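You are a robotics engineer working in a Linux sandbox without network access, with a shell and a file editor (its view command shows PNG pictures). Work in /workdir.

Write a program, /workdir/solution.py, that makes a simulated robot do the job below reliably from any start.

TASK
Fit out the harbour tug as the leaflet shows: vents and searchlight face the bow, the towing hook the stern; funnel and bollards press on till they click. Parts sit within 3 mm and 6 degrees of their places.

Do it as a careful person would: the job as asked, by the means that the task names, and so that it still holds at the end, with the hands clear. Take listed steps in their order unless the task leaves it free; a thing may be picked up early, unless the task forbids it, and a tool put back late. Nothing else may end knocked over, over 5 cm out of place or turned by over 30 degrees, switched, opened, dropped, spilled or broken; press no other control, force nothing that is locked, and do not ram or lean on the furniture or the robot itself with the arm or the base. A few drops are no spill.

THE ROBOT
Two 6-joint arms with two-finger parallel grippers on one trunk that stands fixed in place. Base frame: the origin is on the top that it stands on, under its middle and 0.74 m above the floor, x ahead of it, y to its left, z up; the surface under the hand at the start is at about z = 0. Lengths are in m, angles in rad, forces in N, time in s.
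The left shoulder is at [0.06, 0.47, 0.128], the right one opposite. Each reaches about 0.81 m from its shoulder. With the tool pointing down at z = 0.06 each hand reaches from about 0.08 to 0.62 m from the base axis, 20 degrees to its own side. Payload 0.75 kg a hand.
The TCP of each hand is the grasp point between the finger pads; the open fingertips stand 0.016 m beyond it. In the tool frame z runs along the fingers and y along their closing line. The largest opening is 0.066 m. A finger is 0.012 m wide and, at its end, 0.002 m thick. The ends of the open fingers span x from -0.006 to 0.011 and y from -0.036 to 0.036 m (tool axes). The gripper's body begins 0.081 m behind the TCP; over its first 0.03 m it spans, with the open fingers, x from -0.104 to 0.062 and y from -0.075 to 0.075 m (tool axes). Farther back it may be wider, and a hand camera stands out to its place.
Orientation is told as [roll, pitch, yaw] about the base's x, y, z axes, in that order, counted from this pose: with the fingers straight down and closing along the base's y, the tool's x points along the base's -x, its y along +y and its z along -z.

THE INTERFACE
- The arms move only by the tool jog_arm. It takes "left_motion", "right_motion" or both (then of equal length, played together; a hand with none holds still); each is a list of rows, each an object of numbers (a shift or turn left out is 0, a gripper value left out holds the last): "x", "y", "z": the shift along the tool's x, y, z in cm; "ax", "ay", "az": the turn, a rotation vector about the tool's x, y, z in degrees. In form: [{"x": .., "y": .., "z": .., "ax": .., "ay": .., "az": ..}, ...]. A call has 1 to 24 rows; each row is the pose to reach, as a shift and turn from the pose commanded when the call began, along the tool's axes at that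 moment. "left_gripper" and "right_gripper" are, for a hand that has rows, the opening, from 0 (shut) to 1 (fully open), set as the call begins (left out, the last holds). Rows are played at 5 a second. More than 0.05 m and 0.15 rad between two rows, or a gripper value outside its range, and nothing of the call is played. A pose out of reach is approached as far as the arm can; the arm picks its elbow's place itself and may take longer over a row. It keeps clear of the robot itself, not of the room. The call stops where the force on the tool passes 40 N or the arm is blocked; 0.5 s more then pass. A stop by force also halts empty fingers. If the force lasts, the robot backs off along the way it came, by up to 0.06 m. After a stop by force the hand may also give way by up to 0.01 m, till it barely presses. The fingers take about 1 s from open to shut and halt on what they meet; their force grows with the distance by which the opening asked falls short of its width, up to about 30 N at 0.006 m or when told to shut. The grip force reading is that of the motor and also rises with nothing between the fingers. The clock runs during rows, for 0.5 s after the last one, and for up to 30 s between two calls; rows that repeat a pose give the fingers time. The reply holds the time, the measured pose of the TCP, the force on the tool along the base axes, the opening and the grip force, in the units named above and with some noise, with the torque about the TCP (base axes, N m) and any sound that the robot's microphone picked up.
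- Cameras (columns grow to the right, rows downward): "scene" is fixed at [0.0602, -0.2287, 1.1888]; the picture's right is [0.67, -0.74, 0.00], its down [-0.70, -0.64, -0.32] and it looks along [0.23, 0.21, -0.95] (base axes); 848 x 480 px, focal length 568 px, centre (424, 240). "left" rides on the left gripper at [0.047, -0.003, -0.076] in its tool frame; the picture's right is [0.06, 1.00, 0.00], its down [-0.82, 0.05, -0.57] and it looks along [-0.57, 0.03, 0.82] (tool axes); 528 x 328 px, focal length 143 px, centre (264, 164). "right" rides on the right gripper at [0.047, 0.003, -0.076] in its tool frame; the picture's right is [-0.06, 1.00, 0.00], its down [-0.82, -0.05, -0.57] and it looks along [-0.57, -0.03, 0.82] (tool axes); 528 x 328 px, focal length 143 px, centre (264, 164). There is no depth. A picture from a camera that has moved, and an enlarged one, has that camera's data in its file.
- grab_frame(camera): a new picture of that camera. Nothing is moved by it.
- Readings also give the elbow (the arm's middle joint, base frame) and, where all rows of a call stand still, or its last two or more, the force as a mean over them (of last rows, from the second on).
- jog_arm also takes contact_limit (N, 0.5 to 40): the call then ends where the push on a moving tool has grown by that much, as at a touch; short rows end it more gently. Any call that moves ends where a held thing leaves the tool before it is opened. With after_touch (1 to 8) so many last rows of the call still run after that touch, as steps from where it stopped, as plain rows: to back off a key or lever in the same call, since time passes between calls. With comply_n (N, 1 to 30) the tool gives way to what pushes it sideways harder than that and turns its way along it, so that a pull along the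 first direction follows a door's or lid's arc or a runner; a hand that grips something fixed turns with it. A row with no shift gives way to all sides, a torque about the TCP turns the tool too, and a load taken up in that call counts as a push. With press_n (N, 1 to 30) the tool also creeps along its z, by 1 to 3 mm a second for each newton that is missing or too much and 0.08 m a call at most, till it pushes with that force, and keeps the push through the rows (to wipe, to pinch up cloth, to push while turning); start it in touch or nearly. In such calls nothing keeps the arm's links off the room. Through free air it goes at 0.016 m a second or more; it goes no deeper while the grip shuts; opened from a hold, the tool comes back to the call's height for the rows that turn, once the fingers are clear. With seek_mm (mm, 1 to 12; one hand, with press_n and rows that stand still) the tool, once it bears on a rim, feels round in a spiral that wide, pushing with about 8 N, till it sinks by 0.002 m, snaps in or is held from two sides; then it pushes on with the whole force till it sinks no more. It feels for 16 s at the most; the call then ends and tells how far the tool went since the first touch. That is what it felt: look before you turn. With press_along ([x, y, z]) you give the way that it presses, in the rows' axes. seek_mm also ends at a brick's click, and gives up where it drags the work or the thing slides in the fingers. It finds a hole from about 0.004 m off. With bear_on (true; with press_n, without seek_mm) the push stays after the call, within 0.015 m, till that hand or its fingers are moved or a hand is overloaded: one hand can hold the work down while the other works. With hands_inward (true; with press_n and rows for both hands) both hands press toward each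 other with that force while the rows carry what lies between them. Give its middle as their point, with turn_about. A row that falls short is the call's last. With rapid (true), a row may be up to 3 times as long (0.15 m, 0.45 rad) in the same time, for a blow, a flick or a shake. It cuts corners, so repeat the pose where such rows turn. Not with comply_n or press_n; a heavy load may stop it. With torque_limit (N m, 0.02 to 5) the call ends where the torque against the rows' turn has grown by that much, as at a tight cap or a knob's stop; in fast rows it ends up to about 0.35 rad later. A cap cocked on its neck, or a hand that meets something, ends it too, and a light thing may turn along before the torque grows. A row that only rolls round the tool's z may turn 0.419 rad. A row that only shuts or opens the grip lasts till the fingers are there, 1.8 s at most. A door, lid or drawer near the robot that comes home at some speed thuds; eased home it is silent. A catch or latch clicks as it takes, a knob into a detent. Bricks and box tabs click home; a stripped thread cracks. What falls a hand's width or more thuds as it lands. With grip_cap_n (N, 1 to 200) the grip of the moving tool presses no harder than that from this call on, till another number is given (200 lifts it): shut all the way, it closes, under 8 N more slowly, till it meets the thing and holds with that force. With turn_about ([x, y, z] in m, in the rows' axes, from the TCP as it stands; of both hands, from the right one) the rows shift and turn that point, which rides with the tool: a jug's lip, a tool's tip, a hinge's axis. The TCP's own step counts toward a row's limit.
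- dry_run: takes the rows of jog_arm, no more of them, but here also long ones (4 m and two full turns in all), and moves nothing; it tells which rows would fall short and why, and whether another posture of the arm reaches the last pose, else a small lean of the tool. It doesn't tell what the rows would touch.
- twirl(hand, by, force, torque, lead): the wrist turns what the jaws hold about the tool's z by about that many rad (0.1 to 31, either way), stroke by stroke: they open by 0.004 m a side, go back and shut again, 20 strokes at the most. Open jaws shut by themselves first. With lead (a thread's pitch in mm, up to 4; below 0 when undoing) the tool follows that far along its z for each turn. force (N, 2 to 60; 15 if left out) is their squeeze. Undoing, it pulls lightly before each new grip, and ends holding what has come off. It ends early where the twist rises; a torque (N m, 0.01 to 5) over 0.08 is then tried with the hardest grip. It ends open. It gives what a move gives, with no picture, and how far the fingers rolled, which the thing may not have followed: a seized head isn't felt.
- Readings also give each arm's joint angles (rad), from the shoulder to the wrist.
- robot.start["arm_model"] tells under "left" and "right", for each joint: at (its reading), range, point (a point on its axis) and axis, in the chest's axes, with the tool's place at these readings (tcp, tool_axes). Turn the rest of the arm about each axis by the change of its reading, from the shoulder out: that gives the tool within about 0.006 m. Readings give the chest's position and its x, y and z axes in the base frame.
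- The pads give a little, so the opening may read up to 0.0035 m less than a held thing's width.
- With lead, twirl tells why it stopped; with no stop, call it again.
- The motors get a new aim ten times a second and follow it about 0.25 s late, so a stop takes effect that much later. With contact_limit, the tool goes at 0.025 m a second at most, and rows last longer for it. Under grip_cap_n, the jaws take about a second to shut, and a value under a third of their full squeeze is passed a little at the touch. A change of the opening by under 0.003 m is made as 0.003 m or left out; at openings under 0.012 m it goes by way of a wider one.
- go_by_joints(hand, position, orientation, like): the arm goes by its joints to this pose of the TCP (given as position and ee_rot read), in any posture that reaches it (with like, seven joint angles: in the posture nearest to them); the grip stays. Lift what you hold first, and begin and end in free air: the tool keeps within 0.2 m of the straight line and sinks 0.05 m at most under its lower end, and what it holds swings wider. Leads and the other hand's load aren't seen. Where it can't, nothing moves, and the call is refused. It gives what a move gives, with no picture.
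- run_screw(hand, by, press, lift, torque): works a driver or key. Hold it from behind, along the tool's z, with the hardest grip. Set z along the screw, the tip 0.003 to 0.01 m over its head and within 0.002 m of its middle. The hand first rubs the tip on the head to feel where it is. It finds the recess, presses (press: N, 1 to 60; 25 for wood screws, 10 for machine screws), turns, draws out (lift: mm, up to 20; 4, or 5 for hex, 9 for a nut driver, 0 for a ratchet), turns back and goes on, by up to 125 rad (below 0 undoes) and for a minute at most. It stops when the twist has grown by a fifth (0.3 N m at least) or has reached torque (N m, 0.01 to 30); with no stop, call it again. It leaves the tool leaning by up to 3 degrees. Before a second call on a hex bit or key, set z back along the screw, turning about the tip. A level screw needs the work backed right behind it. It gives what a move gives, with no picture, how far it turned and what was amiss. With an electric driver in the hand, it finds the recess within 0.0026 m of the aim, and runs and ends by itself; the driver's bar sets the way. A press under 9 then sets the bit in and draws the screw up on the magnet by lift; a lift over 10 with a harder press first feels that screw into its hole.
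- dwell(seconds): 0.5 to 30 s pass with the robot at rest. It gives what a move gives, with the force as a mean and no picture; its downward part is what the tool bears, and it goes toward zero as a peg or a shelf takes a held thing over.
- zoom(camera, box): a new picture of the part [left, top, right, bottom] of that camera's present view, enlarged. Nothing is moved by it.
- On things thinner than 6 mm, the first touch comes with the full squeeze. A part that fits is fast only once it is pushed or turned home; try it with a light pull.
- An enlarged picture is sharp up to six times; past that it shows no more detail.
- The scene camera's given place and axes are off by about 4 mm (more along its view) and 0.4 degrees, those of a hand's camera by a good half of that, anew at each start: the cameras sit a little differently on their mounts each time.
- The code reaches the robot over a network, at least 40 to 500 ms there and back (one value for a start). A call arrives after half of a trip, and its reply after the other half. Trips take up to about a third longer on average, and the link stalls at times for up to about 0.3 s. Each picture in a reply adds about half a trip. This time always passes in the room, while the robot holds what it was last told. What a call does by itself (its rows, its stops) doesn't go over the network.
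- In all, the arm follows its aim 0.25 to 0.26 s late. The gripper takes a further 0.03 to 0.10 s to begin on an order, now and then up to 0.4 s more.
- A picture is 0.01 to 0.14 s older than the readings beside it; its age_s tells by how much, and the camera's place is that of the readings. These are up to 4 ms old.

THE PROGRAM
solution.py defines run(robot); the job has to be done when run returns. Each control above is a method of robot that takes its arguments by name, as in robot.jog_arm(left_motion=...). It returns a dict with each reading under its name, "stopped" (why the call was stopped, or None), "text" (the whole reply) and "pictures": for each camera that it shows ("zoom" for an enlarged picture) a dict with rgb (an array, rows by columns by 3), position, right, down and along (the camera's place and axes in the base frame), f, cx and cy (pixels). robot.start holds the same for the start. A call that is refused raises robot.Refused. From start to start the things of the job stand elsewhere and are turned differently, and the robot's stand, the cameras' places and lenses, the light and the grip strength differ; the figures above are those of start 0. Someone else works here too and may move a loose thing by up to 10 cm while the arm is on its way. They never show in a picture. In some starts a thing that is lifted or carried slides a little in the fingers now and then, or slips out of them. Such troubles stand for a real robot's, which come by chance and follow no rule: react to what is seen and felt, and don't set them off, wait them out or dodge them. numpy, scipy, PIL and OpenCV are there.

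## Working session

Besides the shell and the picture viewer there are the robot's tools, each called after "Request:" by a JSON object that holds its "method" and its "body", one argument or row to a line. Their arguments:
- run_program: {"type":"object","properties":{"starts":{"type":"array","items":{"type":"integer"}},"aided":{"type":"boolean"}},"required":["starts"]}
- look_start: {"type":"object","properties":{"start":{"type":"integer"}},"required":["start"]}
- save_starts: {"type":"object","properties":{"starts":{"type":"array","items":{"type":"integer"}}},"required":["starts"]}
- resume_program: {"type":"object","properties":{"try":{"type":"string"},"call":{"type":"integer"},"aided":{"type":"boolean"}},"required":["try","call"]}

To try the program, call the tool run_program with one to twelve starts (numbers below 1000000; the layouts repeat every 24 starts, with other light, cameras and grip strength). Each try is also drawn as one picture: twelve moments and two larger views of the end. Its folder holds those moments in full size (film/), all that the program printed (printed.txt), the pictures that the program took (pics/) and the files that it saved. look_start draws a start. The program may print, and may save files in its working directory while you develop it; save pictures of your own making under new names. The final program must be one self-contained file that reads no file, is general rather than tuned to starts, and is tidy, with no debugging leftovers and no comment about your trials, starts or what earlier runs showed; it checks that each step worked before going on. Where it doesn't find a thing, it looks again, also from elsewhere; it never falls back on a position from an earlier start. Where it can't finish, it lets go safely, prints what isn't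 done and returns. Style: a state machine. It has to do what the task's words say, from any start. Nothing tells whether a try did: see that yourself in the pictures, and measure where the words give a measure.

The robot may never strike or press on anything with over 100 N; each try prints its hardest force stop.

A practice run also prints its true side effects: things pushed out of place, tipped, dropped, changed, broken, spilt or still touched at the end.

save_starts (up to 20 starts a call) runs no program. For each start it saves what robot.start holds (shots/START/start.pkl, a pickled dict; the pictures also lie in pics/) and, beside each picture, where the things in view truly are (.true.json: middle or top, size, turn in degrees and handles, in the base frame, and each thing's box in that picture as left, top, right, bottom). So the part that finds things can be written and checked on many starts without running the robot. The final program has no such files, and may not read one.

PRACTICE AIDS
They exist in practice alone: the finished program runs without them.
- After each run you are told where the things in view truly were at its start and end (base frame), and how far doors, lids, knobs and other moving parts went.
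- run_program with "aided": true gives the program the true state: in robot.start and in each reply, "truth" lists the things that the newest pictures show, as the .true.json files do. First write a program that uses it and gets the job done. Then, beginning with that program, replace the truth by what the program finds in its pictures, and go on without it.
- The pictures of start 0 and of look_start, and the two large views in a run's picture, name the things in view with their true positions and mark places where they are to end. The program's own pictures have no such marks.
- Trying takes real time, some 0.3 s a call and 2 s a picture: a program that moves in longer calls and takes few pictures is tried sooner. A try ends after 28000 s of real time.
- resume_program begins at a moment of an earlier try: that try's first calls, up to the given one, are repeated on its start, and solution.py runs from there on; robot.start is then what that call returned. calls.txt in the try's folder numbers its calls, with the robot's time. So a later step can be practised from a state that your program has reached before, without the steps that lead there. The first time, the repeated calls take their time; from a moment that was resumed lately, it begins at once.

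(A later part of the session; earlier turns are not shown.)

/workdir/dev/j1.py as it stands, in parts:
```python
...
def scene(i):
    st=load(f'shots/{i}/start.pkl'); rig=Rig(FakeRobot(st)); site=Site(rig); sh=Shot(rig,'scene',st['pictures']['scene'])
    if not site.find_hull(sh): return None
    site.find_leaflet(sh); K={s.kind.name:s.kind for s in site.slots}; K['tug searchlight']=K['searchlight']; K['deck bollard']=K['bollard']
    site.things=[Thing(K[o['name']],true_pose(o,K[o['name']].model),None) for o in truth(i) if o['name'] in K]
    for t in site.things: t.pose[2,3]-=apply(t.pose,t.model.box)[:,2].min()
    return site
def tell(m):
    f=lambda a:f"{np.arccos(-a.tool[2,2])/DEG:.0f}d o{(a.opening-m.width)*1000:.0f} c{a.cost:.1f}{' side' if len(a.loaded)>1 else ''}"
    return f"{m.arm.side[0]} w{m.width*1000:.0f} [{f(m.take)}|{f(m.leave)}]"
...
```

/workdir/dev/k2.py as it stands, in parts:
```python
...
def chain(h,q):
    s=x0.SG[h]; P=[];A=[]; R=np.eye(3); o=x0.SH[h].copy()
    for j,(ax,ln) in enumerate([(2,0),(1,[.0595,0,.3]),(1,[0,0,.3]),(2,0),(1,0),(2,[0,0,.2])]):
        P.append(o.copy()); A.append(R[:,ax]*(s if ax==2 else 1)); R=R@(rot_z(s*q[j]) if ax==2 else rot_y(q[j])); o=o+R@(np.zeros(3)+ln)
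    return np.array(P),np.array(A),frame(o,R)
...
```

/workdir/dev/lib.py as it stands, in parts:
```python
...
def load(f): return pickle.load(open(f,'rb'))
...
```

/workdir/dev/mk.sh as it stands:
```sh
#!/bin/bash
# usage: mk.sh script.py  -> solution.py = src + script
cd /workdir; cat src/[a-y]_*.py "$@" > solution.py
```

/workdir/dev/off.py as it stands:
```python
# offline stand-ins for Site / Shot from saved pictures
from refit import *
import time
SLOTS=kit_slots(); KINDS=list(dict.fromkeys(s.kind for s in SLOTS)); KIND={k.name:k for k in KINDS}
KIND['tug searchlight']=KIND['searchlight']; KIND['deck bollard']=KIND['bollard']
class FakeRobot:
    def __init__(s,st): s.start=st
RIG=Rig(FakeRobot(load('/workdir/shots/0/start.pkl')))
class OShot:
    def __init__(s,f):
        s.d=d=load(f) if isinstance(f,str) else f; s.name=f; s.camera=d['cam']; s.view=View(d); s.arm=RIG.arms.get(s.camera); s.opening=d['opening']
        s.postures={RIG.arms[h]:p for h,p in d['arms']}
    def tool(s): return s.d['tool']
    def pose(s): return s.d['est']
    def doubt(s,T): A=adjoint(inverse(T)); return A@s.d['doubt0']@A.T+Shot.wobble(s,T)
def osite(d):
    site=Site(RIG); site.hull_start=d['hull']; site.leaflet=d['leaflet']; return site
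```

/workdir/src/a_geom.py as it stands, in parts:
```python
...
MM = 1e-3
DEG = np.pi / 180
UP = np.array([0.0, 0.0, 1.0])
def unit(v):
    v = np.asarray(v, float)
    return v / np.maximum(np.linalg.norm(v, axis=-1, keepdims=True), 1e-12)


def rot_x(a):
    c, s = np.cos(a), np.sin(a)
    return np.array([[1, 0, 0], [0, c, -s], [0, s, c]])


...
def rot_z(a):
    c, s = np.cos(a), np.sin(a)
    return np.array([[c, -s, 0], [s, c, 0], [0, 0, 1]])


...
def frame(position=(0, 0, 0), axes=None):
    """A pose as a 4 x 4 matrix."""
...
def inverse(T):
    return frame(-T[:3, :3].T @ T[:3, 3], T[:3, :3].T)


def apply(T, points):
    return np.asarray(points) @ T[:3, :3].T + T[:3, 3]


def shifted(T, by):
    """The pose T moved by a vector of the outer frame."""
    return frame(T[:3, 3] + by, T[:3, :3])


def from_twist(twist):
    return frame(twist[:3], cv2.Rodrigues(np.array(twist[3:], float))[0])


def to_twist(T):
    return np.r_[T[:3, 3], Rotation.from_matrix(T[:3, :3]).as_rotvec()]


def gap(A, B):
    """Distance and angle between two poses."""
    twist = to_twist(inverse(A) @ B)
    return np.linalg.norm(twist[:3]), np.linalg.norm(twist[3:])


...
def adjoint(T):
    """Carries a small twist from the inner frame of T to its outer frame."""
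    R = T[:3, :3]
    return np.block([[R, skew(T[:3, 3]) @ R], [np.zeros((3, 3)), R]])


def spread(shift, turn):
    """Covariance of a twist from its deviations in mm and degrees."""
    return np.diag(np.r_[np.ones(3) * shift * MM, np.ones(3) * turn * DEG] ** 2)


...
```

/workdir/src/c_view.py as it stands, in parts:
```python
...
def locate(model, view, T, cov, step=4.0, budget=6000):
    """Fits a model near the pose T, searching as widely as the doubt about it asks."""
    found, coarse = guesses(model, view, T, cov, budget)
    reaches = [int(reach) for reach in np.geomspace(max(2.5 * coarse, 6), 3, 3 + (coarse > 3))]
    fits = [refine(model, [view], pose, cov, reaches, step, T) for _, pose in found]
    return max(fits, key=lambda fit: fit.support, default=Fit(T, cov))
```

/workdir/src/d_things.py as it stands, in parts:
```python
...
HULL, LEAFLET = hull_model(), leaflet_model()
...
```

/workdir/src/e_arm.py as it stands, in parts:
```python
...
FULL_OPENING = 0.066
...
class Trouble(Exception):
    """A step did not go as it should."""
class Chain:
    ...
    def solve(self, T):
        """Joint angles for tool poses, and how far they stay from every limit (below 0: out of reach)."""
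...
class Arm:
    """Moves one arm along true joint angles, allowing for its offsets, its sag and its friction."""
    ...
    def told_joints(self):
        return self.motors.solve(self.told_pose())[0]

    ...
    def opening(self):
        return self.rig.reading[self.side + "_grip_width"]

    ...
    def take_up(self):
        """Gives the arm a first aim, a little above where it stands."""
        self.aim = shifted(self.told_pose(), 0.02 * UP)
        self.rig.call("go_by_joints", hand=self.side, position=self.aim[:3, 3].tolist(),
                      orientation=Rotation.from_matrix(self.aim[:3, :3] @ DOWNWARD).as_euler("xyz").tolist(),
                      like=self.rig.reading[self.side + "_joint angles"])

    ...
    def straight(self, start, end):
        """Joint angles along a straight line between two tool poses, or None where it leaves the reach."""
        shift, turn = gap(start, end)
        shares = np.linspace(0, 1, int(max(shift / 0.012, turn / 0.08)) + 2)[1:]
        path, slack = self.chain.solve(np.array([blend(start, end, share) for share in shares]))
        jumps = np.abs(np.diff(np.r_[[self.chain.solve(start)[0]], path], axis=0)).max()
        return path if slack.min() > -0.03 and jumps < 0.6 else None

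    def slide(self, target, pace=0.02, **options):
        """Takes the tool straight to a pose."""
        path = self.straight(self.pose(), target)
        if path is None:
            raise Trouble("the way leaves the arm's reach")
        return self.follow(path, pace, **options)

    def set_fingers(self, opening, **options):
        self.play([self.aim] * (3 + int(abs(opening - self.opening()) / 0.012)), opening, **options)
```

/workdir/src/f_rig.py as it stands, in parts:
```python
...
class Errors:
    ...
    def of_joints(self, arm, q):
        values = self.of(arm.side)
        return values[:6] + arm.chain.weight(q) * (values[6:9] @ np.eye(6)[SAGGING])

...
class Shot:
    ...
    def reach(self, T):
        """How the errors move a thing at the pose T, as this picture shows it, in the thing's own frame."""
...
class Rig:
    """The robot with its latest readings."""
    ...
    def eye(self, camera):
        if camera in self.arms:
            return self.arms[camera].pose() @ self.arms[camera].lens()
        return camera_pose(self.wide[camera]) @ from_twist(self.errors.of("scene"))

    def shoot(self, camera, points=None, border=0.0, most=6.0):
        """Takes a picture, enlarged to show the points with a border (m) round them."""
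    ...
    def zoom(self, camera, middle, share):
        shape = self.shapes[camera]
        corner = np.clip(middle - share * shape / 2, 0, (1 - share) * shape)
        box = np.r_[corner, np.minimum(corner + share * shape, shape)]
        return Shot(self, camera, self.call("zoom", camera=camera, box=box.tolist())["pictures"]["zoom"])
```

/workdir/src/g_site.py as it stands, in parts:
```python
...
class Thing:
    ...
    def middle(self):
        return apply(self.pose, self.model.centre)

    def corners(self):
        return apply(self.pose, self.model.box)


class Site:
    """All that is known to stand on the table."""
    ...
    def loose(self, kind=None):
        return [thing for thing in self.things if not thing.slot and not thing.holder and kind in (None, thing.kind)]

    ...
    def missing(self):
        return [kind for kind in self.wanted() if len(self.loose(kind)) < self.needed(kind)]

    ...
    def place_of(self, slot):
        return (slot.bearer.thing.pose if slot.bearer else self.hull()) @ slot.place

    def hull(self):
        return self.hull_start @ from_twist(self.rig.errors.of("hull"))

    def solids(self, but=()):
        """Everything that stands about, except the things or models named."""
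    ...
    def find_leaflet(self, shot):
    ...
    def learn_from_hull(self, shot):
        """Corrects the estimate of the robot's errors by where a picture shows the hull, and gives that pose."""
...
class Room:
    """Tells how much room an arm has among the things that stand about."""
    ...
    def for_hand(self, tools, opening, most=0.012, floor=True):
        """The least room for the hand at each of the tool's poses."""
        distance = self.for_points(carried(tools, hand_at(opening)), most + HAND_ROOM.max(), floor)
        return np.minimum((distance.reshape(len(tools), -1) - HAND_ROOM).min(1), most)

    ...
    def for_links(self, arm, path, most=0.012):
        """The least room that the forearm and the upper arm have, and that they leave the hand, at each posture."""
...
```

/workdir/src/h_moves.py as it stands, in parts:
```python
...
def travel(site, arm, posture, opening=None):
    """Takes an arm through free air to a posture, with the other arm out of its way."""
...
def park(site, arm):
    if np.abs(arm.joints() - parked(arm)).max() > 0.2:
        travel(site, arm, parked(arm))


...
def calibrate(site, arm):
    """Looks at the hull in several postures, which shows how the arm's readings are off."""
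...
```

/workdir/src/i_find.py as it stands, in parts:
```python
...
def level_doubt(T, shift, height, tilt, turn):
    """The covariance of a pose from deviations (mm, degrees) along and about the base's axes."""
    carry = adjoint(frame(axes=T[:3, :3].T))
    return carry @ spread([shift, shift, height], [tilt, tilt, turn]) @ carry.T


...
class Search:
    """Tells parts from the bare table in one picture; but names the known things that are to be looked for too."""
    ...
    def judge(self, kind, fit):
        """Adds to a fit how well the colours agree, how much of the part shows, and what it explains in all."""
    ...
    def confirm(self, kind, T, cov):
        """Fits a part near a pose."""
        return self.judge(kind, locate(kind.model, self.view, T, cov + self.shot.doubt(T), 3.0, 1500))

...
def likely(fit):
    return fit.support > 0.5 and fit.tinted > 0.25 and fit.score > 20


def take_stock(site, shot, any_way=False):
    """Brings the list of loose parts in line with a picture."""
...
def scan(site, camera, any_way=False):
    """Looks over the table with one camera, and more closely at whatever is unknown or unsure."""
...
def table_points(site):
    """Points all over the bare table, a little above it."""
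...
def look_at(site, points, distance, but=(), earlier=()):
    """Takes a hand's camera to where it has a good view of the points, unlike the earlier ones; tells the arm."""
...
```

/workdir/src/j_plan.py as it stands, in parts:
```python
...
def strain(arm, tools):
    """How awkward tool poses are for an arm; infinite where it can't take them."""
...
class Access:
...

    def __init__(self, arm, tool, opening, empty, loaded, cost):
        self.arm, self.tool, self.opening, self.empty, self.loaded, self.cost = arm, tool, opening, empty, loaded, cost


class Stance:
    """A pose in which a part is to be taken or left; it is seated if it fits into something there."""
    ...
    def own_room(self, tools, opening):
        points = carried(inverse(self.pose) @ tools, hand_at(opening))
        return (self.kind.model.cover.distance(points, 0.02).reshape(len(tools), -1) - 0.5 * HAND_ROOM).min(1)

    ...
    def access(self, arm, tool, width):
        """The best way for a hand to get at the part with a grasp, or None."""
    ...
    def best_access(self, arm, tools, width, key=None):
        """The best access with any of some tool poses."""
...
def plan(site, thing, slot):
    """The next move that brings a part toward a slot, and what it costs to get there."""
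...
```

View /workdir/t1.png

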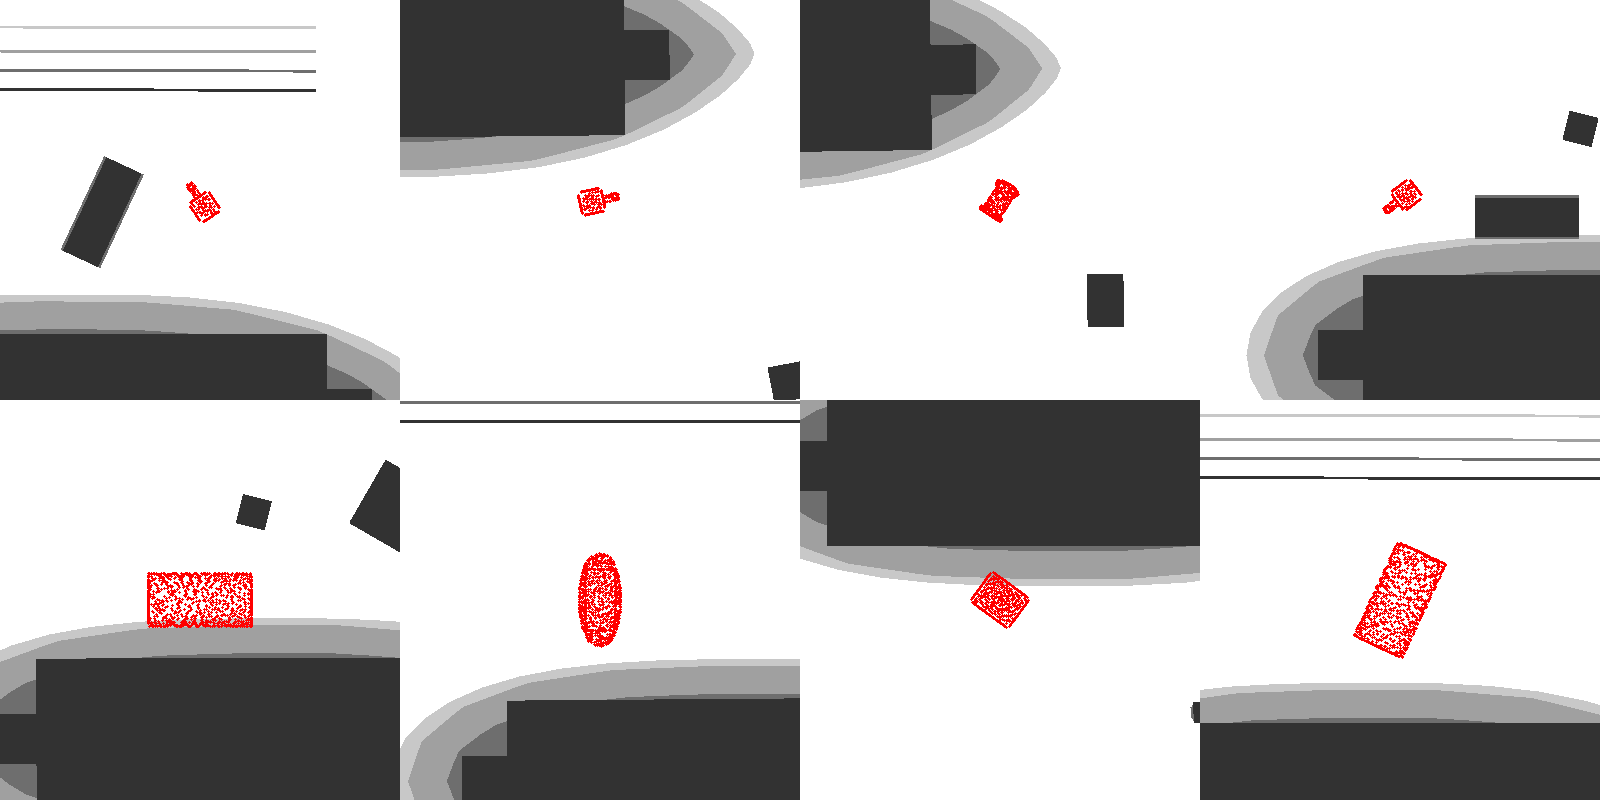

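```bash
cd /workdir && cat > dev/j3.py <<'E'
from j1 import *
import collections
for i,name in ((1,'post'),(6,'post'),(10,'post'),(10,'funnel'),(11,'lifeboat'),(1,'receiver'),(1,'funnel')):
    site=scene(i); th=[t for t in site.things if name in t.kind.name]; th=min(th,key=lambda t:abs(apply(inverse(site.hull()),t.middle())[1]))
    step=min(s.step for s in site.slots if s.kind is th.kind); early={s.kind for s in site.slots if s.step<step}
    site.things=[t for t in site.things if t.kind not in early]
    arms=list(site.rig.arms.values()); room=Room(site.solids([th])); src=Stance(room,th.kind,th.pose); k=th.kind; pad=frame([PAD_MIDDLE*MM,0,12*MM]); res=[]
    print(i,name,th.middle().round(3),site.hull()[:2,3].round(3),site.leaflet[:2,3].round(3))
    for roll in (0,10,-10,20,-20,30,-30):
      for yaw in (0,15,-15,30,-30):
        tools=th.pose@k.grasps@pad@frame(axes=rot_x(roll*DEG)@rot_z(yaw*DEG))@inverse(pad)
        for a in arms:
            s=strain(a,tools); ok=np.nonzero(s<4)[0]
            for j in ok[::1+len(ok)//80]:
                r=room.for_hand(tools[j][None],k.widths[j]+.008)[0]
                if r>0: res.append((round(r*1000,1),roll,yaw,a.side[0],round(np.arccos(-tools[j][2,2])/DEG),round(k.widths[j]*1000),round(room.for_links(a,a.chain.solve(tools[j][None])[0])[0]*1000),round(src.own_room(tools[j][None],k.widths[j]+.008)[0]*1000,1)))
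    for lim in (0,10,15,20,30):
        print('   skew',lim,[tuple(float(v) if not isinstance(v,str) else v for v in r) for r in sorted([r for r in res if max(abs(r[1]),abs(r[2]))==lim and r[-1]>0],reverse=True)[:2]])
E
python3 dev/j3.py
```

```text
1 post [ 0.496 -0.016  0.014] [0.368 0.06 ] [0.559 0.126]
   skew 0 []
   skew 10 []
   skew 15 [(0.9, -10.0, 15.0, 'r', 31.0, 14.0, 12.0, 0.9)]
   skew 20 [(7.2, -20.0, -15.0, 'r', 25.0, 14.0, 12.0, 1.1), (4.7, -20.0, -15.0, 'r', 25.0, 14.0, 12.0, 0.7)]
   skew 30 [(9.7, -30.0, 0.0, 'r', 33.0, 14.0, 12.0, 0.4), (8.3, 20.0, -30.0, 'r', 21.0, 14.0, 12.0, 0.8)]
6 post [ 0.238 -0.124  0.014] [0.324 0.014] [0.53  0.078]
   skew 0 []
   skew 10 [(0.9, 10.0, 0.0, 'r', 18.0, 14.0, 12.0, 0.2), (0.9, 10.0, 0.0, 'l', 18.0, 14.0, 12.0, 0.2)]
   skew 15 [(1.7, -10.0, 15.0, 'r', 31.0, 14.0, 12.0, 0.9), (1.7, -10.0, 15.0, 'l', 31.0, 14.0, 12.0, 0.9)]
   skew 20 [(6.8, 20.0, 0.0, 'r', 25.0, 14.0, 12.0, 1.9), (6.7, 20.0, 0.0, 'r', 21.0, 14.0, 12.0, 1.9)]
   skew 30 [(11.8, -30.0, -15.0, 'r', 52.0, 14.0, 12.0, 0.4), (11.8, -30.0, -15.0, 'l', 52.0, 14.0, 12.0, 0.4)]
10 post [0.377 0.132 0.014] [0.284 0.01 ] [0.497 0.048]
   skew 0 []
   skew 10 [(1.9, 10.0, 0.0, 'l', 31.0, 14.0, 12.0, 3.1), (1.9, 10.0, 0.0, 'l', 25.0, 14.0, 12.0, 3.1)]
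   skew 15 [(4.4, 10.0, -15.0, 'l', 25.0, 14.0, 12.0, 2.0), (4.4, 10.0, -15.0, 'l', 25.0, 14.0, 12.0, 2.0)]
   skew 20 [(10.9, 20.0, 0.0, 'l', 30.0, 14.0, 12.0, 1.9), (10.7, 20.0, -15.0, 'l', 25.0, 14.0, 12.0, 1.1)]
   skew 30 [(11.0, 20.0, -30.0, 'l', 21.0, 14.0, 12.0, 0.8), (10.5, 30.0, 0.0, 'l', 30.0, 14.0, 12.0, 0.4)]
10 funnel [0.367 0.056 0.016] [0.284 0.01 ] [0.497 0.048]
   skew 0 []
   skew 10 []
   skew 15 []
   skew 20 []
   skew 30 []
11 lifeboat [ 0.426 -0.001  0.013] [ 0.319 -0.089] [ 0.53 -0.05]
   skew 0 [(2.3, 0.0, 0.0, 'r', 8.0, 25.0, 12.0, 4.2)]
   skew 10 [(10.7, 10.0, 0.0, 'r', 12.0, 25.0, 12.0, 3.8), (7.9, -10.0, 0.0, 'r', 10.0, 25.0, 12.0, 3.9)]
   skew 15 [(9.5, 10.0, -15.0, 'r', 12.0, 25.0, 12.0, 2.4), (5.3, 10.0, -15.0, 'l', 10.0, 25.0, 12.0, 2.4)]
   skew 20 [(10.8, -20.0, -15.0, 'l', 25.0, 25.0, 12.0, 1.6), (10.6, 20.0, -15.0, 'l', 21.0, 25.0, 12.0, 2.1)]
   skew 30 [(9.3, 20.0, 30.0, 'l', 25.0, 25.0, 12.0, 0.7), (8.8, -20.0, 30.0, 'l', 25.0, 25.0, 12.0, 0.7)]
1 receiver [0.287 0.1   0.011] [0.368 0.06 ] [0.559 0.126]
   skew 0 []
   skew 10 [(4.6, -10.0, 0.0, 'l', 46.0, 28.0, 12.0, 3.0), (2.6, -10.0, 0.0, 'l', 53.0, 28.0, 12.0, 3.0)]
   skew 15 [(7.4, -10.0, -15.0, 'l', 46.0, 28.0, 12.0, 1.1), (4.1, -10.0, -15.0, 'l', 39.0, 28.0, 12.0, 1.1)]
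   skew 20 [(7.6, -20.0, -15.0, 'l', 48.0, 28.0, 12.0, 0.5), (6.7, 20.0, -15.0, 'r', 42.0, 28.0, 12.0, 0.5)]
   skew 30 [(8.7, 20.0, -30.0, 'r', 36.0, 28.0, 12.0, 0.2), (8.7, 20.0, -30.0, 'l', 36.0, 28.0, 12.0, 0.2)]
1 funnel [0.489 0.043 0.016] [0.368 0.06 ] [0.559 0.126]
   skew 0 [(4.8, 0.0, 0.0, 'l', 15.0, 32.0, 12.0, 4.4)]
   skew 10 []
   skew 15 [(5.5, -10.0, -15.0, 'l', 12.0, 32.0, 12.0, 2.4), (4.6, 0.0, -15.0, 'l', 15.0, 32.0, 12.0, 2.4)]
   skew 20 [(5.8, 20.0, -15.0, 'l', 12.0, 32.0, 12.0, 1.4), (2.9, -20.0, -15.0, 'l', 20.0, 32.0, 12.0, 1.8)]
   skew 30 [(5.2, 30.0, 0.0, 'l', 15.0, 32.0, 12.0, 3.6), (5.0, 30.0, -15.0, 'l', 15.0, 32.0, 12.0, 1.7)]
```

```bash
cd /workdir
cat > src/k_job.py <<'E'

# ---------------------------------------------------------------- handling a part

PAD = frame([PAD_MIDDLE * MM, 0, 12 * MM])


def in_tool(grip, shift, turn):
    """The covariance of a held part's pose from deviations (mm, degrees) along and about the axes at the pads."""
    carry = adjoint(inverse(grip) @ PAD)
    return carry @ spread(shift, turn) @ carry.T


def go(arm, target, pace=0.02, **options):
    stopped = arm.slide(target, pace, **options)
    if stopped:
        raise Trouble(stopped)


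def ease_to(arm, target, within, tries=4):
    """Takes the tool straight to a pose, and corrects what it misses by along the base's axes."""
    for _ in range(tries):
        go(arm, target, 0.012)
        if (np.abs(arm.pose()[:3, 3] - target[:3, 3]) < np.array(within) * MM).all():
            break


def go_above(site, access, shift, opening=None):
    travel(site, access.arm, access.arm.chain.solve(shifted(access.tool, shift))[0], opening)


def grasp(arm, access, thing, width):
    """Closes the fingers on a part; tells whether they hold it."""
    arm.set_fingers(access.opening)
    go(arm, shifted(access.tool, 0.012 * unit(access.empty)))
    ease_to(arm, access.tool, (1.5, 1.5, 1.2), 3)
    planned, reached = inverse(access.tool) @ thing.pose, arm.pose()
    arm.set_fingers(0.0)
    missed = to_twist(inverse(access.tool @ PAD) @ reached @ PAD) * [1, 0, 1, 0, 1, 0]
    thing.grip = PAD @ inverse(from_twist(missed)) @ inverse(PAD) @ planned
    return abs(arm.opening() - width + 0.001) < 0.004


def study_grip(site, arm):
    """Finds in a picture how the part sits in the fingers; gives the fit, or None if it can't be made out."""
    thing = arm.load
    shot = site.rig.shoot(arm.side, apply(arm.pose() @ thing.grip, thing.model.box), 0.012)
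    search, T = Search(site, shot, [thing]), shot.tool() @ thing.grip
    near, far = (search.judge(thing.kind, locate(thing.model, search.view, T, in_tool(thing.grip, *doubt), 3.0, 3000))
                 for doubt in (((0.7, 0.4, 0.7), (1.0, 1.5, 1.0)), ((3.0, 0.6, 3.0), (2.0, 9.0, 2.0))))
    fit = far if far.score > 1.12 * near.score + 3 else near
    if fit.support < 0.4:
        return None
    thing.grip = inverse(shot.tool()) @ fit.pose
    return fit


def study_seat(site, arm, slot):
    """Where a picture shows a slot to be."""
    shot = site.rig.zoom(arm.side, np.array([264, 110]), 0.67)
    hull = site.learn_from_hull(shot)
    if slot.bearer:
        bearer = slot.bearer.thing
        shot = site.rig.shoot(arm.side, bearer.corners(), 0.008)
        fit = Search(site, shot, [bearer]).confirm(bearer.kind, bearer.pose, bearer.cov)
        if fit.support > 0.5:
            bearer.pose = fit.pose
    elif hull is not None:
        return hull @ slot.place
    return site.place_of(slot)


def bear_down(arm, target, force, pace=0.01, **options):
    """Lowers the tool toward a pose and pushes down with a force; tells how far above the pose it stays."""
    path = arm.straight(arm.pose(), target)
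    if path is None:
        raise Trouble("the way leaves the arm's reach")
    arm.follow(np.r_[path, path[-1:]], pace, push=-force * UP, **options)
    return arm.pose()[2, 3] - target[2, 3]


def insert(arm, seat, entry):
    """Lowers the held part into its seat, trying a little to the sides where it meets a rim; tells if it sank."""
    tool = seat @ inverse(arm.load.grip)
    offsets = [0 * UP] * 2 + [radius * MM * rot_z(turn)[:, 0] for radius, count in ((1.6, 5), (3.0, 7))
                              for turn in np.arange(count) * 4 * np.pi / count]
    for offset in offsets:
        aimed = shifted(tool, offset)
        ease_to(arm, shifted(aimed, (entry + 2.5 * MM) * UP), (0.7, 0.7, 1.5), 3)
        left = bear_down(arm, shifted(aimed, 0.3 * entry * UP), 3.0) + 0.3 * entry
        if left < entry - 2.2 * MM:
            here = arm.pose()
            return bear_down(arm, frame([*here[:2, 3], tool[2, 3]], here[:3, :3]), 6.0)
    return None


class Job:
    """The state machine: each state does one step, checks it, and gives the next state."""

    def __init__(self, robot):
        self.rig = Rig(robot)
        self.site = Site(self.rig)
        self.arms = list(self.rig.arms.values())
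        self.slot = self.thing = self.move = self.leave = None

    def wake(self):
        for arm in self.arms:
            arm.take_up()
        for arm in self.arms:
            park(self.site, arm)
        return self.find_hull

    def find_hull(self):
        site = self.site
        shot = self.rig.shoot("scene")
        if not site.find_hull(shot):
            raise Trouble("the hull is not to be seen")
        site.find_leaflet(shot)
        site.learn_from_hull(self.rig.shoot("scene", apply(site.hull(), HULL.box), 0.03))
        for arm in self.arms:
            calibrate(site, arm)
            park(site, arm)
        site.find_leaflet(shot)
        return self.survey

    def survey(self):
        site = self.site
        for arm in self.arms:
            park(site, arm)
        site.unseen = table_points(site)
        scan(site, "scene")
        return self.inspect

    def inspect(self):
        site = self.site
        unsure = [thing for thing in site.loose() if not thing.sure and len(thing.eyes) < 3]
        if unsure:
            thing = min(unsure, key=lambda thing: min(np.linalg.norm(thing.middle() - arm.pose()[:3, 3]) for arm in self.arms))
            arm = look_at(site, apply(thing.pose, thing.model.points[::5]), 0.19 + 0.05 * bool(site.missing()), [thing], thing.eyes)
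            thing.eyes.append(self.rig.eye(arm.side if arm else "scene")[:3, 3])
        elif site.missing() and len(site.unseen):
            near = np.linalg.norm(site.unseen[:, None] - site.unseen, axis=2) < 0.07
            best = np.argmax(near.sum(1) / (0.3 + np.linalg.norm(site.unseen - site.hull()[:3, 3], axis=1)) ** 4)
            arm = look_at(site, site.unseen[near[best]], 0.25)
            site.unseen = site.unseen[np.linalg.norm(site.unseen - site.unseen[best], axis=1) > 0.03]
        else:
            return self.choose
        if arm:
            scan(site, arm.side)
        return self.inspect

    def choose(self):
        site = self.site
        step = min((slot.step for slot in site.slots if not slot.thing), default=None)
        if step is None:
            return None
        best = (np.inf,)
        for slot in [slot for slot in site.slots if slot.step == step and not slot.thing]:
            for thing in site.loose(slot.kind):
                if best[0] > 3.0:
                    move, cost = plan(site, thing, slot)
                    best = min(best, (cost, slot, thing, move), key=lambda entry: entry[0])
        if best[0] == np.inf:
            raise Trouble("no part of this step can be got at")
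        _, self.slot, self.thing, self.move = best
        return self.approach

    def approach(self):
        site, thing, move = self.site, self.thing, self.move
        go_above(site, move.take, move.take.empty, FULL_OPENING)
        grip = inverse(move.take.tool) @ thing.pose
        shot = self.rig.shoot(move.arm.side, thing.corners(), 0.03)
        take_stock(site, shot)
        if thing.seen is not shot:
            fit = Search(site, shot, [thing]).confirm(thing.kind, thing.pose, thing.cov)
            if thing not in site.things or not likely(fit):
                thing.sure = False
                return self.survey if site.missing() else self.inspect
            thing.pose = fit.pose
        take = Stance(Room(site.solids([thing])), thing.kind, thing.pose).best_access(
            move.arm, (thing.pose @ inverse(grip))[None], move.width)
        if not take:
            return self.choose
        shift, turn = gap(shifted(take.tool, take.empty), shifted(move.take.tool, move.take.empty))
        move.take = take
        return self.approach if shift > 0.012 or turn > 0.12 else self.pick

    def pick(self):
        thing, arm, take = self.thing, self.move.arm, self.move.take
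        go(arm, shifted(take.tool, take.empty))
        if not grasp(arm, take, thing, self.move.width):
            arm.set_fingers(take.opening)
            go(arm, shifted(take.tool, take.empty))
            thing.sure, thing.eyes = False, []
            return self.inspect
        thing.holder, arm.load = arm, thing
        for shift in take.loaded:
            go(arm, shifted(take.tool, shift))
        return self.carry

    def carry(self):
        site, thing, arm, target = self.site, self.thing, self.move.arm, self.move.target
        self.leave = target.best_access(arm, target.pose @ thing.kind.equals @ inverse(thing.grip), self.move.width)
        if not self.leave:
            raise Trouble("the part can't be left with this grip")
        self.turn = inverse(target.pose) @ self.leave.tool @ thing.grip
        go_above(site, self.leave, self.leave.loaded[-1])
        return self.fit if target.seated else self.set_down

    def set_down(self):
        thing, arm = self.thing, self.move.arm
        study_grip(self.site, arm)
        tool = self.move.target.pose @ self.turn @ inverse(thing.grip)
        go(arm, shifted(tool, 0.008 * UP))
        bear_down(arm, tool, 1.0, 0.006)
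        self.let_go()
        return self.choose

    def fit(self):
        site, thing, arm = self.site, self.thing, self.move.arm
        study_grip(site, arm)
        seat = study_seat(site, arm, self.slot) @ self.turn
        left = insert(arm, seat, thing.kind.entry)
        if left is None:
            raise Trouble("the part finds no seat")
        if thing.kind.clicks:
            here = arm.pose()
            bear_down(arm, shifted(here, -left * UP), 28.0)
            arm.slide(arm.pose())
        thing.slot, self.slot.thing = self.slot, thing
        self.let_go()
        thing.pose, thing.cov = seat, level_doubt(seat, 0.4, 0.3, 0.3, 0.7)
        return self.verify

    def let_go(self):
        thing, arm = self.thing, self.move.arm
        thing.pose, thing.holder, arm.load = arm.pose() @ thing.grip, None, None
        arm.set_fingers(self.leave.opening)
        go(arm, shifted(arm.pose(), self.leave.empty))

    def verify(self):
        site, thing, arm = self.site, self.thing, self.move.arm
        arm.set_fingers(FULL_OPENING)
        shot = self.rig.shoot(arm.side, thing.corners(), 0.012)
        fit = Search(site, shot, [thing]).confirm(thing.kind, thing.pose, level_doubt(thing.pose, 0.6, 2.5, 2, 3))
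        return self.choose


def run(robot):
    state = Job(robot).wake
    while state:
        state = state()
E
cat > dev/log.py <<'E'


# ---- development logging
import pickle,os,time,traceback
np.set_printoptions(precision=1,suppress=True,linewidth=200)
LOGF=open('log.txt','w'); T0=time.time(); G={}; MOVES=[]
def log(*a): print(f"{G['rig'].reading['time'] if 'rig' in G else 0:6.1f}",*a,file=LOGF,flush=True)
def tw(A,B): return to_twist(inverse(A)@B)*np.r_[[1e3]*3,[1/DEG]*3]
def btw(A,B): return np.r_[(B[:3,3]-A[:3,3])*1e3,Rotation.from_matrix(B[:3,:3]@A[:3,:3].T).as_rotvec()/DEG]
def wrapf(name,after,holder=None):
    f=getattr(holder,name) if holder else globals()[name]
    def g(*a,**k):
        r=f(*a,**k); after(r,*a,**k); return r
    setattr(holder,name,g) if holder else globals().__setitem__(name,g)
def _shot(r,s,rig,camera,picture):
    G['n']=n=G.get('n',0)+1; s.n=n; site=G['site']
    if not KEEP(G.get('state','')): return
    os.makedirs('d',exist_ok=True); d=dict(picture); d['rgb']=cv2.imencode('.jpg',picture['rgb'],[cv2.IMWRITE_JPEG_QUALITY,97])[1]
    d.update(cam=camera,est=s.pose(),tool=s.tool() if s.arm else None,opening=s.opening if s.arm else None,hull=site.hull() if site.hull_start is not None else None,leaflet=site.leaflet,
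      arms=[(a.side,p) for a,p in s.postures.items()],doubt0=s.reach(np.eye(4))@rig.errors.cov@s.reach(np.eye(4)).T,state=G.get('state'),
      things=[(t.kind.name,t.pose,t.cov,site.slots.index(t.slot) if t.slot else None,t.grip if t.holder else None,t is G['job'].thing) for t in site.things])
    pickle.dump(d,open(f"d/{n:03d}_{G.get('state')}.pkl",'wb'))
KEEP=lambda state:True
wrapf('__init__',_shot,Shot)
def _call(r,s,control,**k):
    t=r.get('text','')
    if r.get('stopped'): log('   STOP',control,r['stopped'])
    if r.get('sound') or any(w in t for w in ('click','thud','crack')): log('   SOUND',r.get('sound'),[l for l in t.split('\n') if any(w in l for w in ('click','thud','crack','sound'))])
    if control=='jog_arm' and 'keys' not in G: G['keys']=1; log(list(r))
wrapf('call',_call,Rig)
_follow=Arm.follow
def follow(s,path,pace=.04,push=None,*a,**k):
    q0,a0=s.told_joints(),s.motors.solve(s.aim)[0]; r=_follow(s,path,pace,push,*a,**k); P=np.atleast_2d(path)
    MOVES.append(dict(side=s.side,t=s.rig.reading['time'],q0=q0,a0=a0,path=P-s.rig.errors.of_joints(s,P),q=s.told_joints(),aim=s.motors.solve(s.aim)[0],push=push,pace=pace,stopped=r,state=G.get('state'),load=bool(s.load),force=s.rig.reading[s.side+'_force']))
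    if G.get('state') in VERBOSE: log('      move',f"{np.linalg.norm(s.chain.pose(P[-1])[:3,3]-s.motors.pose(q0)[:3,3])*0:.0f}"[:0],btw(s.chain.pose(P[-1]),s.pose()),'push' if push is not None else '',s.rig.reading[s.side+'_force'] if push is not None else '')
    return r
Arm.follow=follow; VERBOSE=('pick','fit','set_down','press')
def fs(f): return 'None' if f is None else f'sup{f.support:.2f} n{f.count} tint{f.tinted:.2f} sh{f.shown:.2f} s{f.score:.0f}'
def _confirm(f,s,kind,T,cov):
    if G.get('state') in ('verify','fit','approach') and (kind is G['job'].thing.kind or G['state']=='fit'): log(f'   #{s.shot.n} confirm',kind.name,fs(f),btw(T,f.pose))
wrapf('confirm',_confirm,Search)
_sg=study_grip
def study_grip(site,arm):
    g=arm.load.grip; f=_sg(site,arm); log(f"   #{G['n']} grip",fs(f),tw(PAD,arm.load.grip@inverse(g)@PAD),'w',round(arm.opening()*1e3,1)); return f
_lh=Site.learn_from_hull
def lh(s,shot):
    A=inverse(shot.pose())@s.hull(); r=_lh(s,shot)
    if r is None: log(f'   #{shot.n} hull not fitted')
    elif shot.arm:
        p=frame(shot.tool()[:3,3]); log(f'   #{shot.n} hull surprise',btw(p,r@inverse(shot.pose()@A)@p),'rest',btw(p,r@inverse(s.hull())@p))
    return r
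Site.learn_from_hull=lh
wrapf('grasp',lambda r,arm,access,thing,width:log('   grasp',r,f'w {arm.opening()*1e3:.1f} of {width*1e3:.1f}',arm.rig.reading[arm.side+'_finger_force']))
wrapf('bear_down',lambda r,arm,target,force,*a,**k:log(f'   bear {force} left {r*1e3:.1f}'))
wrapf('add',lambda r,s,t:log(f"   #{G['n']} found",t.kind.name,(t.middle()*1e3).round(),f'sh{t.shown:.2f}',t.sure),Site)
def acc(m,a): return f"{np.arccos(-a.tool[2,2])/DEG:.0f}d o{(a.opening-m.width)*1000:.0f} c{a.cost:.1f}{' side' if len(a.loaded)>1 else ''}" if a else '-'
def step(job,state):
    G['state']=state.__name__; m=job.move
    log(state.__name__,*([job.thing.kind.name,m.arm.side,f"w{m.width*1e3:.0f} [{acc(m,m.take)}|{acc(m,m.leave)}]",'seat' if m.target and m.target.seated else 'stage',(job.thing.middle()*1e3).round()] if state.__name__=='approach' else []))
    return state()
def finish(job):
    pickle.dump(MOVES,open('moves.pkl','wb')); print('fitted',sum(bool(s.thing) for s in job.site.slots),'time',job.rig.reading['time'],'real',round(time.time()-T0),'cpu',round(time.process_time()))
def begin(robot):
    job=Job(robot); G.update(job=job,rig=job.rig,site=job.site); return job
E
cat > dev/rE.py <<'E'
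def run(robot):
    job=begin(robot); state=job.wake; n=0
    try:
        while state and n<220: state=step(job,state); n+=1
    except Exception: log(traceback.format_exc()); print(traceback.format_exc()[-300:])
    finish(job)
E
dev/mk.sh dev/log.py dev/rE.py && python3 -c "import solution" && rm -f log.txt
```

```text
(no output)
```

Request:
{"method": "run_program", "body": {
  "starts": [0,5,8]
}}

```text
start 0: the program did not end by itself; ended at 70 s after 38 calls; force stops 0; side effects: none; picture: runs/014_start0/film.png
truly, at the start (base frame, m): ballast weight middle [0.018, 0.192, 0.011], turned -165.0 degrees; drive motor middle [0.306, 0.299, 0.014], turned -124.0 degrees; battery pack middle [0.329, -0.242, 0.013], turned 24.0 degrees; radio receiver middle [0.201, 0.097, 0.011], turned -62.0 degrees; engine casing middle [0.361, 0.419, 0.023], turned 109.0 degrees; cowl vent middle [0.075, 0.16, 0.021], turned -115.0 degrees; cowl vent middle [0.468, 0.276, 0.021], turned -164.0 degrees; deckhouse middle [0.553, -0.135, 0.025], turned -80.0 degrees; wheelhouse middle [0.54, -0.328, 0.02], turned -83.0 degrees; wheelhouse roof middle [0.331, -0.337, 0.01], turned 64.0 degrees; tug searchlight middle [0.018, -0.122, 0.013], turned -95.0 degrees; mast middle [0.463, 0.027, 0.065], turned 172.0 degrees; anchor winch middle [0.205, -0.11, 0.015], turned 132.0 degrees; towing post middle [0.526, 0.216, 0.014], turned -101.0 degrees; lifeboat middle [0.524, 0.418, 0.013], turned -30.0 degrees; funnel middle [0.169, 0.249, 0.016], turned 69.0 degrees
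truly, at the end (base frame, m): ballast weight middle [0.018, 0.192, 0.011], turned -165.0 degrees; drive motor middle [0.306, 0.299, 0.014], turned -124.0 degrees; battery pack middle [0.329, -0.242, 0.013], turned 24.0 degrees; radio receiver middle [0.201, 0.097, 0.011], turned -62.0 degrees; engine casing middle [0.361, 0.419, 0.023], turned 109.0 degrees; cowl vent middle [0.075, 0.16, 0.021], turned -115.0 degrees; cowl vent middle [0.468, 0.276, 0.021], turned -164.0 degrees; deckhouse middle [0.553, -0.135, 0.025], turned -80.0 degrees; wheelhouse middle [0.54, -0.328, 0.02], turned -83.0 degrees; wheelhouse roof middle [0.331, -0.337, 0.01], turned 64.0 degrees; tug searchlight middle [0.018, -0.122, 0.013], turned -95.0 degrees; mast middle [0.463, 0.027, 0.065], turned 172.0 degrees; anchor winch middle [0.205, -0.11, 0.015], turned 132.0 degrees; towing post middle [0.526, 0.216, 0.014], turned -101.0 degrees; lifeboat middle [0.524, 0.418, 0.013], turned -30.0 degrees; funnel middle [0.169, 0.249, 0.016], turned 69.0 degrees

start 5: the program did not end by itself; ended at 119 s after 43 calls; force stops 0; side effects: none; picture: runs/014_start5/film.png
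truly, at the start (base frame, m): ballast weight middle [0.157, -0.073, 0.011], turned -103.0 degrees; drive motor middle [0.35, 0.221, 0.014], turned 114.0 degrees; battery pack middle [0.208, 0.014, 0.013], turned -19.0 degrees; radio receiver middle [0.223, -0.073, 0.011], turned 62.0 degrees; engine casing middle [0.445, 0.07, 0.023], turned -19.0 degrees; cowl vent middle [0.293, 0.262, 0.021], turned -63.0 degrees; cowl vent middle [0.046, 0.12, 0.021], turned -10.0 degrees; deckhouse middle [0.078, -0.279, 0.025], turned 69.0 degrees; wheelhouse middle [0.303, -0.481, 0.02], turned 23.0 degrees; wheelhouse roof middle [0.434, -0.249, 0.01], turned 34.0 degrees; tug searchlight middle [0.091, -0.047, 0.013], turned 166.0 degrees; mast middle [0.268, -0.317, 0.065], turned -152.0 degrees; anchor winch middle [0.241, -0.254, 0.015], turned -22.0 degrees; towing post middle [0.221, -0.125, 0.014], turned -34.0 degrees; lifeboat middle [0.088, 0.187, 0.013], turned -151.0 degrees; funnel middle [0.193, 0.171, 0.016], turned 10.0 degrees
truly, at the end (base frame, m): ballast weight middle [0.157, -0.073, 0.011], turned -103.0 degrees; drive motor middle [0.35, 0.221, 0.014], turned 114.0 degrees; battery pack middle [0.208, 0.014, 0.013], turned -19.0 degrees; radio receiver middle [0.223, -0.073, 0.011], turned 62.0 degrees; engine casing middle [0.445, 0.07, 0.023], turned -19.0 degrees; cowl vent middle [0.293, 0.262, 0.021], turned -63.0 degrees; cowl vent middle [0.046, 0.12, 0.021], turned -10.0 degrees; deckhouse middle [0.078, -0.279, 0.025], turned 69.0 degrees; wheelhouse middle [0.303, -0.481, 0.02], turned 23.0 degrees; wheelhouse roof middle [0.434, -0.249, 0.01], turned 34.0 degrees; tug searchlight middle [0.091, -0.047, 0.013], turned 166.0 degrees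; mast middle [0.268, -0.317, 0.065], turned -152.0 degrees; anchor winch middle [0.241, -0.254, 0.015], turned -22.0 degrees; towing post middle [0.221, -0.125, 0.014], turned -34.0 degrees; lifeboat middle [0.088, 0.187, 0.013], turned -151.0 degrees; funnel middle [0.193, 0.171, 0.016], turned 10.0 degrees

start 8: the program ran to its end; ended at 352 s after 211 calls; force stops 0; side effects: tugboat deckhouse is still touched; picture: runs/014_start8/film.png
truly, at the start (base frame, m): ballast weight middle [0.078, -0.078, 0.011], turned -67.0 degrees; drive motor middle [0.517, 0.038, 0.014], turned 159.0 degrees; battery pack middle [0.26, -0.082, 0.013], turned -123.0 degrees; radio receiver middle [0.239, -0.001, 0.011], turned -52.0 degrees; engine casing middle [0.395, 0.362, 0.023], turned -102.0 degrees; cowl vent middle [0.224, 0.292, 0.021], turned -137.0 degrees; cowl vent middle [0.477, 0.158, 0.021], turned 157.0 degrees; deckhouse middle [0.49, -0.063, 0.025], turned 17.0 degrees; wheelhouse middle [0.414, -0.364, 0.02], turned 37.0 degrees; wheelhouse roof middle [0.32, -0.336, 0.01], turned 136.0 degrees; tug searchlight middle [0.21, -0.194, 0.013], turned -75.0 degrees; mast middle [0.454, -0.223, 0.065], turned 89.0 degrees; anchor winch middle [0.145, -0.266, 0.015], turned -90.0 degrees; towing post middle [0.145, 0.146, 0.014], turned 61.0 degrees; lifeboat middle [0.481, 0.299, 0.013], turned -106.0 degrees; funnel middle [0.254, 0.166, 0.016], turned 2.0 degrees
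truly, at the end (base frame, m): ballast weight middle [0.37, 0.038, 0.075], turned -90.0 degrees; battery pack middle [0.37, -0.022, 0.077], turned -89.0 degrees; radio receiver middle [0.37, -0.064, 0.075], turned 90.0 degrees; engine casing middle [0.369, 0.059, 0.087], turned -90.0 degrees; cowl vent middle [0.224, 0.292, 0.021], turned -137.0 degrees; cowl vent middle [0.477, 0.158, 0.021], turned 157.0 degrees; deckhouse middle [0.497, -0.071, 0.054], turned 16.0 degrees; wheelhouse middle [0.414, -0.364, 0.02], turned 37.0 degrees; tug searchlight middle [0.21, -0.194, 0.013], turned -75.0 degrees; mast middle [0.454, -0.223, 0.065], turned 89.0 degrees; anchor winch middle [0.145, -0.266, 0.015], turned -90.0 degrees; towing post middle [0.145, 0.146, 0.014], turned 61.0 degrees; lifeboat middle [0.481, 0.299, 0.013], turned -106.0 degrees; funnel middle [0.254, 0.166, 0.016], turned 2.0 degrees; deck bollard middle [0.196, 0.006, 0.008], turned -80.0 degrees; deck bollard middle [0.125, -0.209, 0.008], turned -39.0 degrees
e, access.arm, access.arm.chain.solve(shifted(access.tool, shift))[0], opening)
    ~~~~~~^^^^^^^^^^^^^^^^^^^^^^^^^^^^^^^^^^^^^^^^^^^^^^^^^^^^^^^^^^^^^^^^^^^^^^^^^^^^^^^^^^^
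  File "solution.py", line 1447, in travel
    raise Trouble("there is no free way")
<run_path>.Trouble: there is no free way

fitted 5 time 352.2 real 506 cpu 117
```

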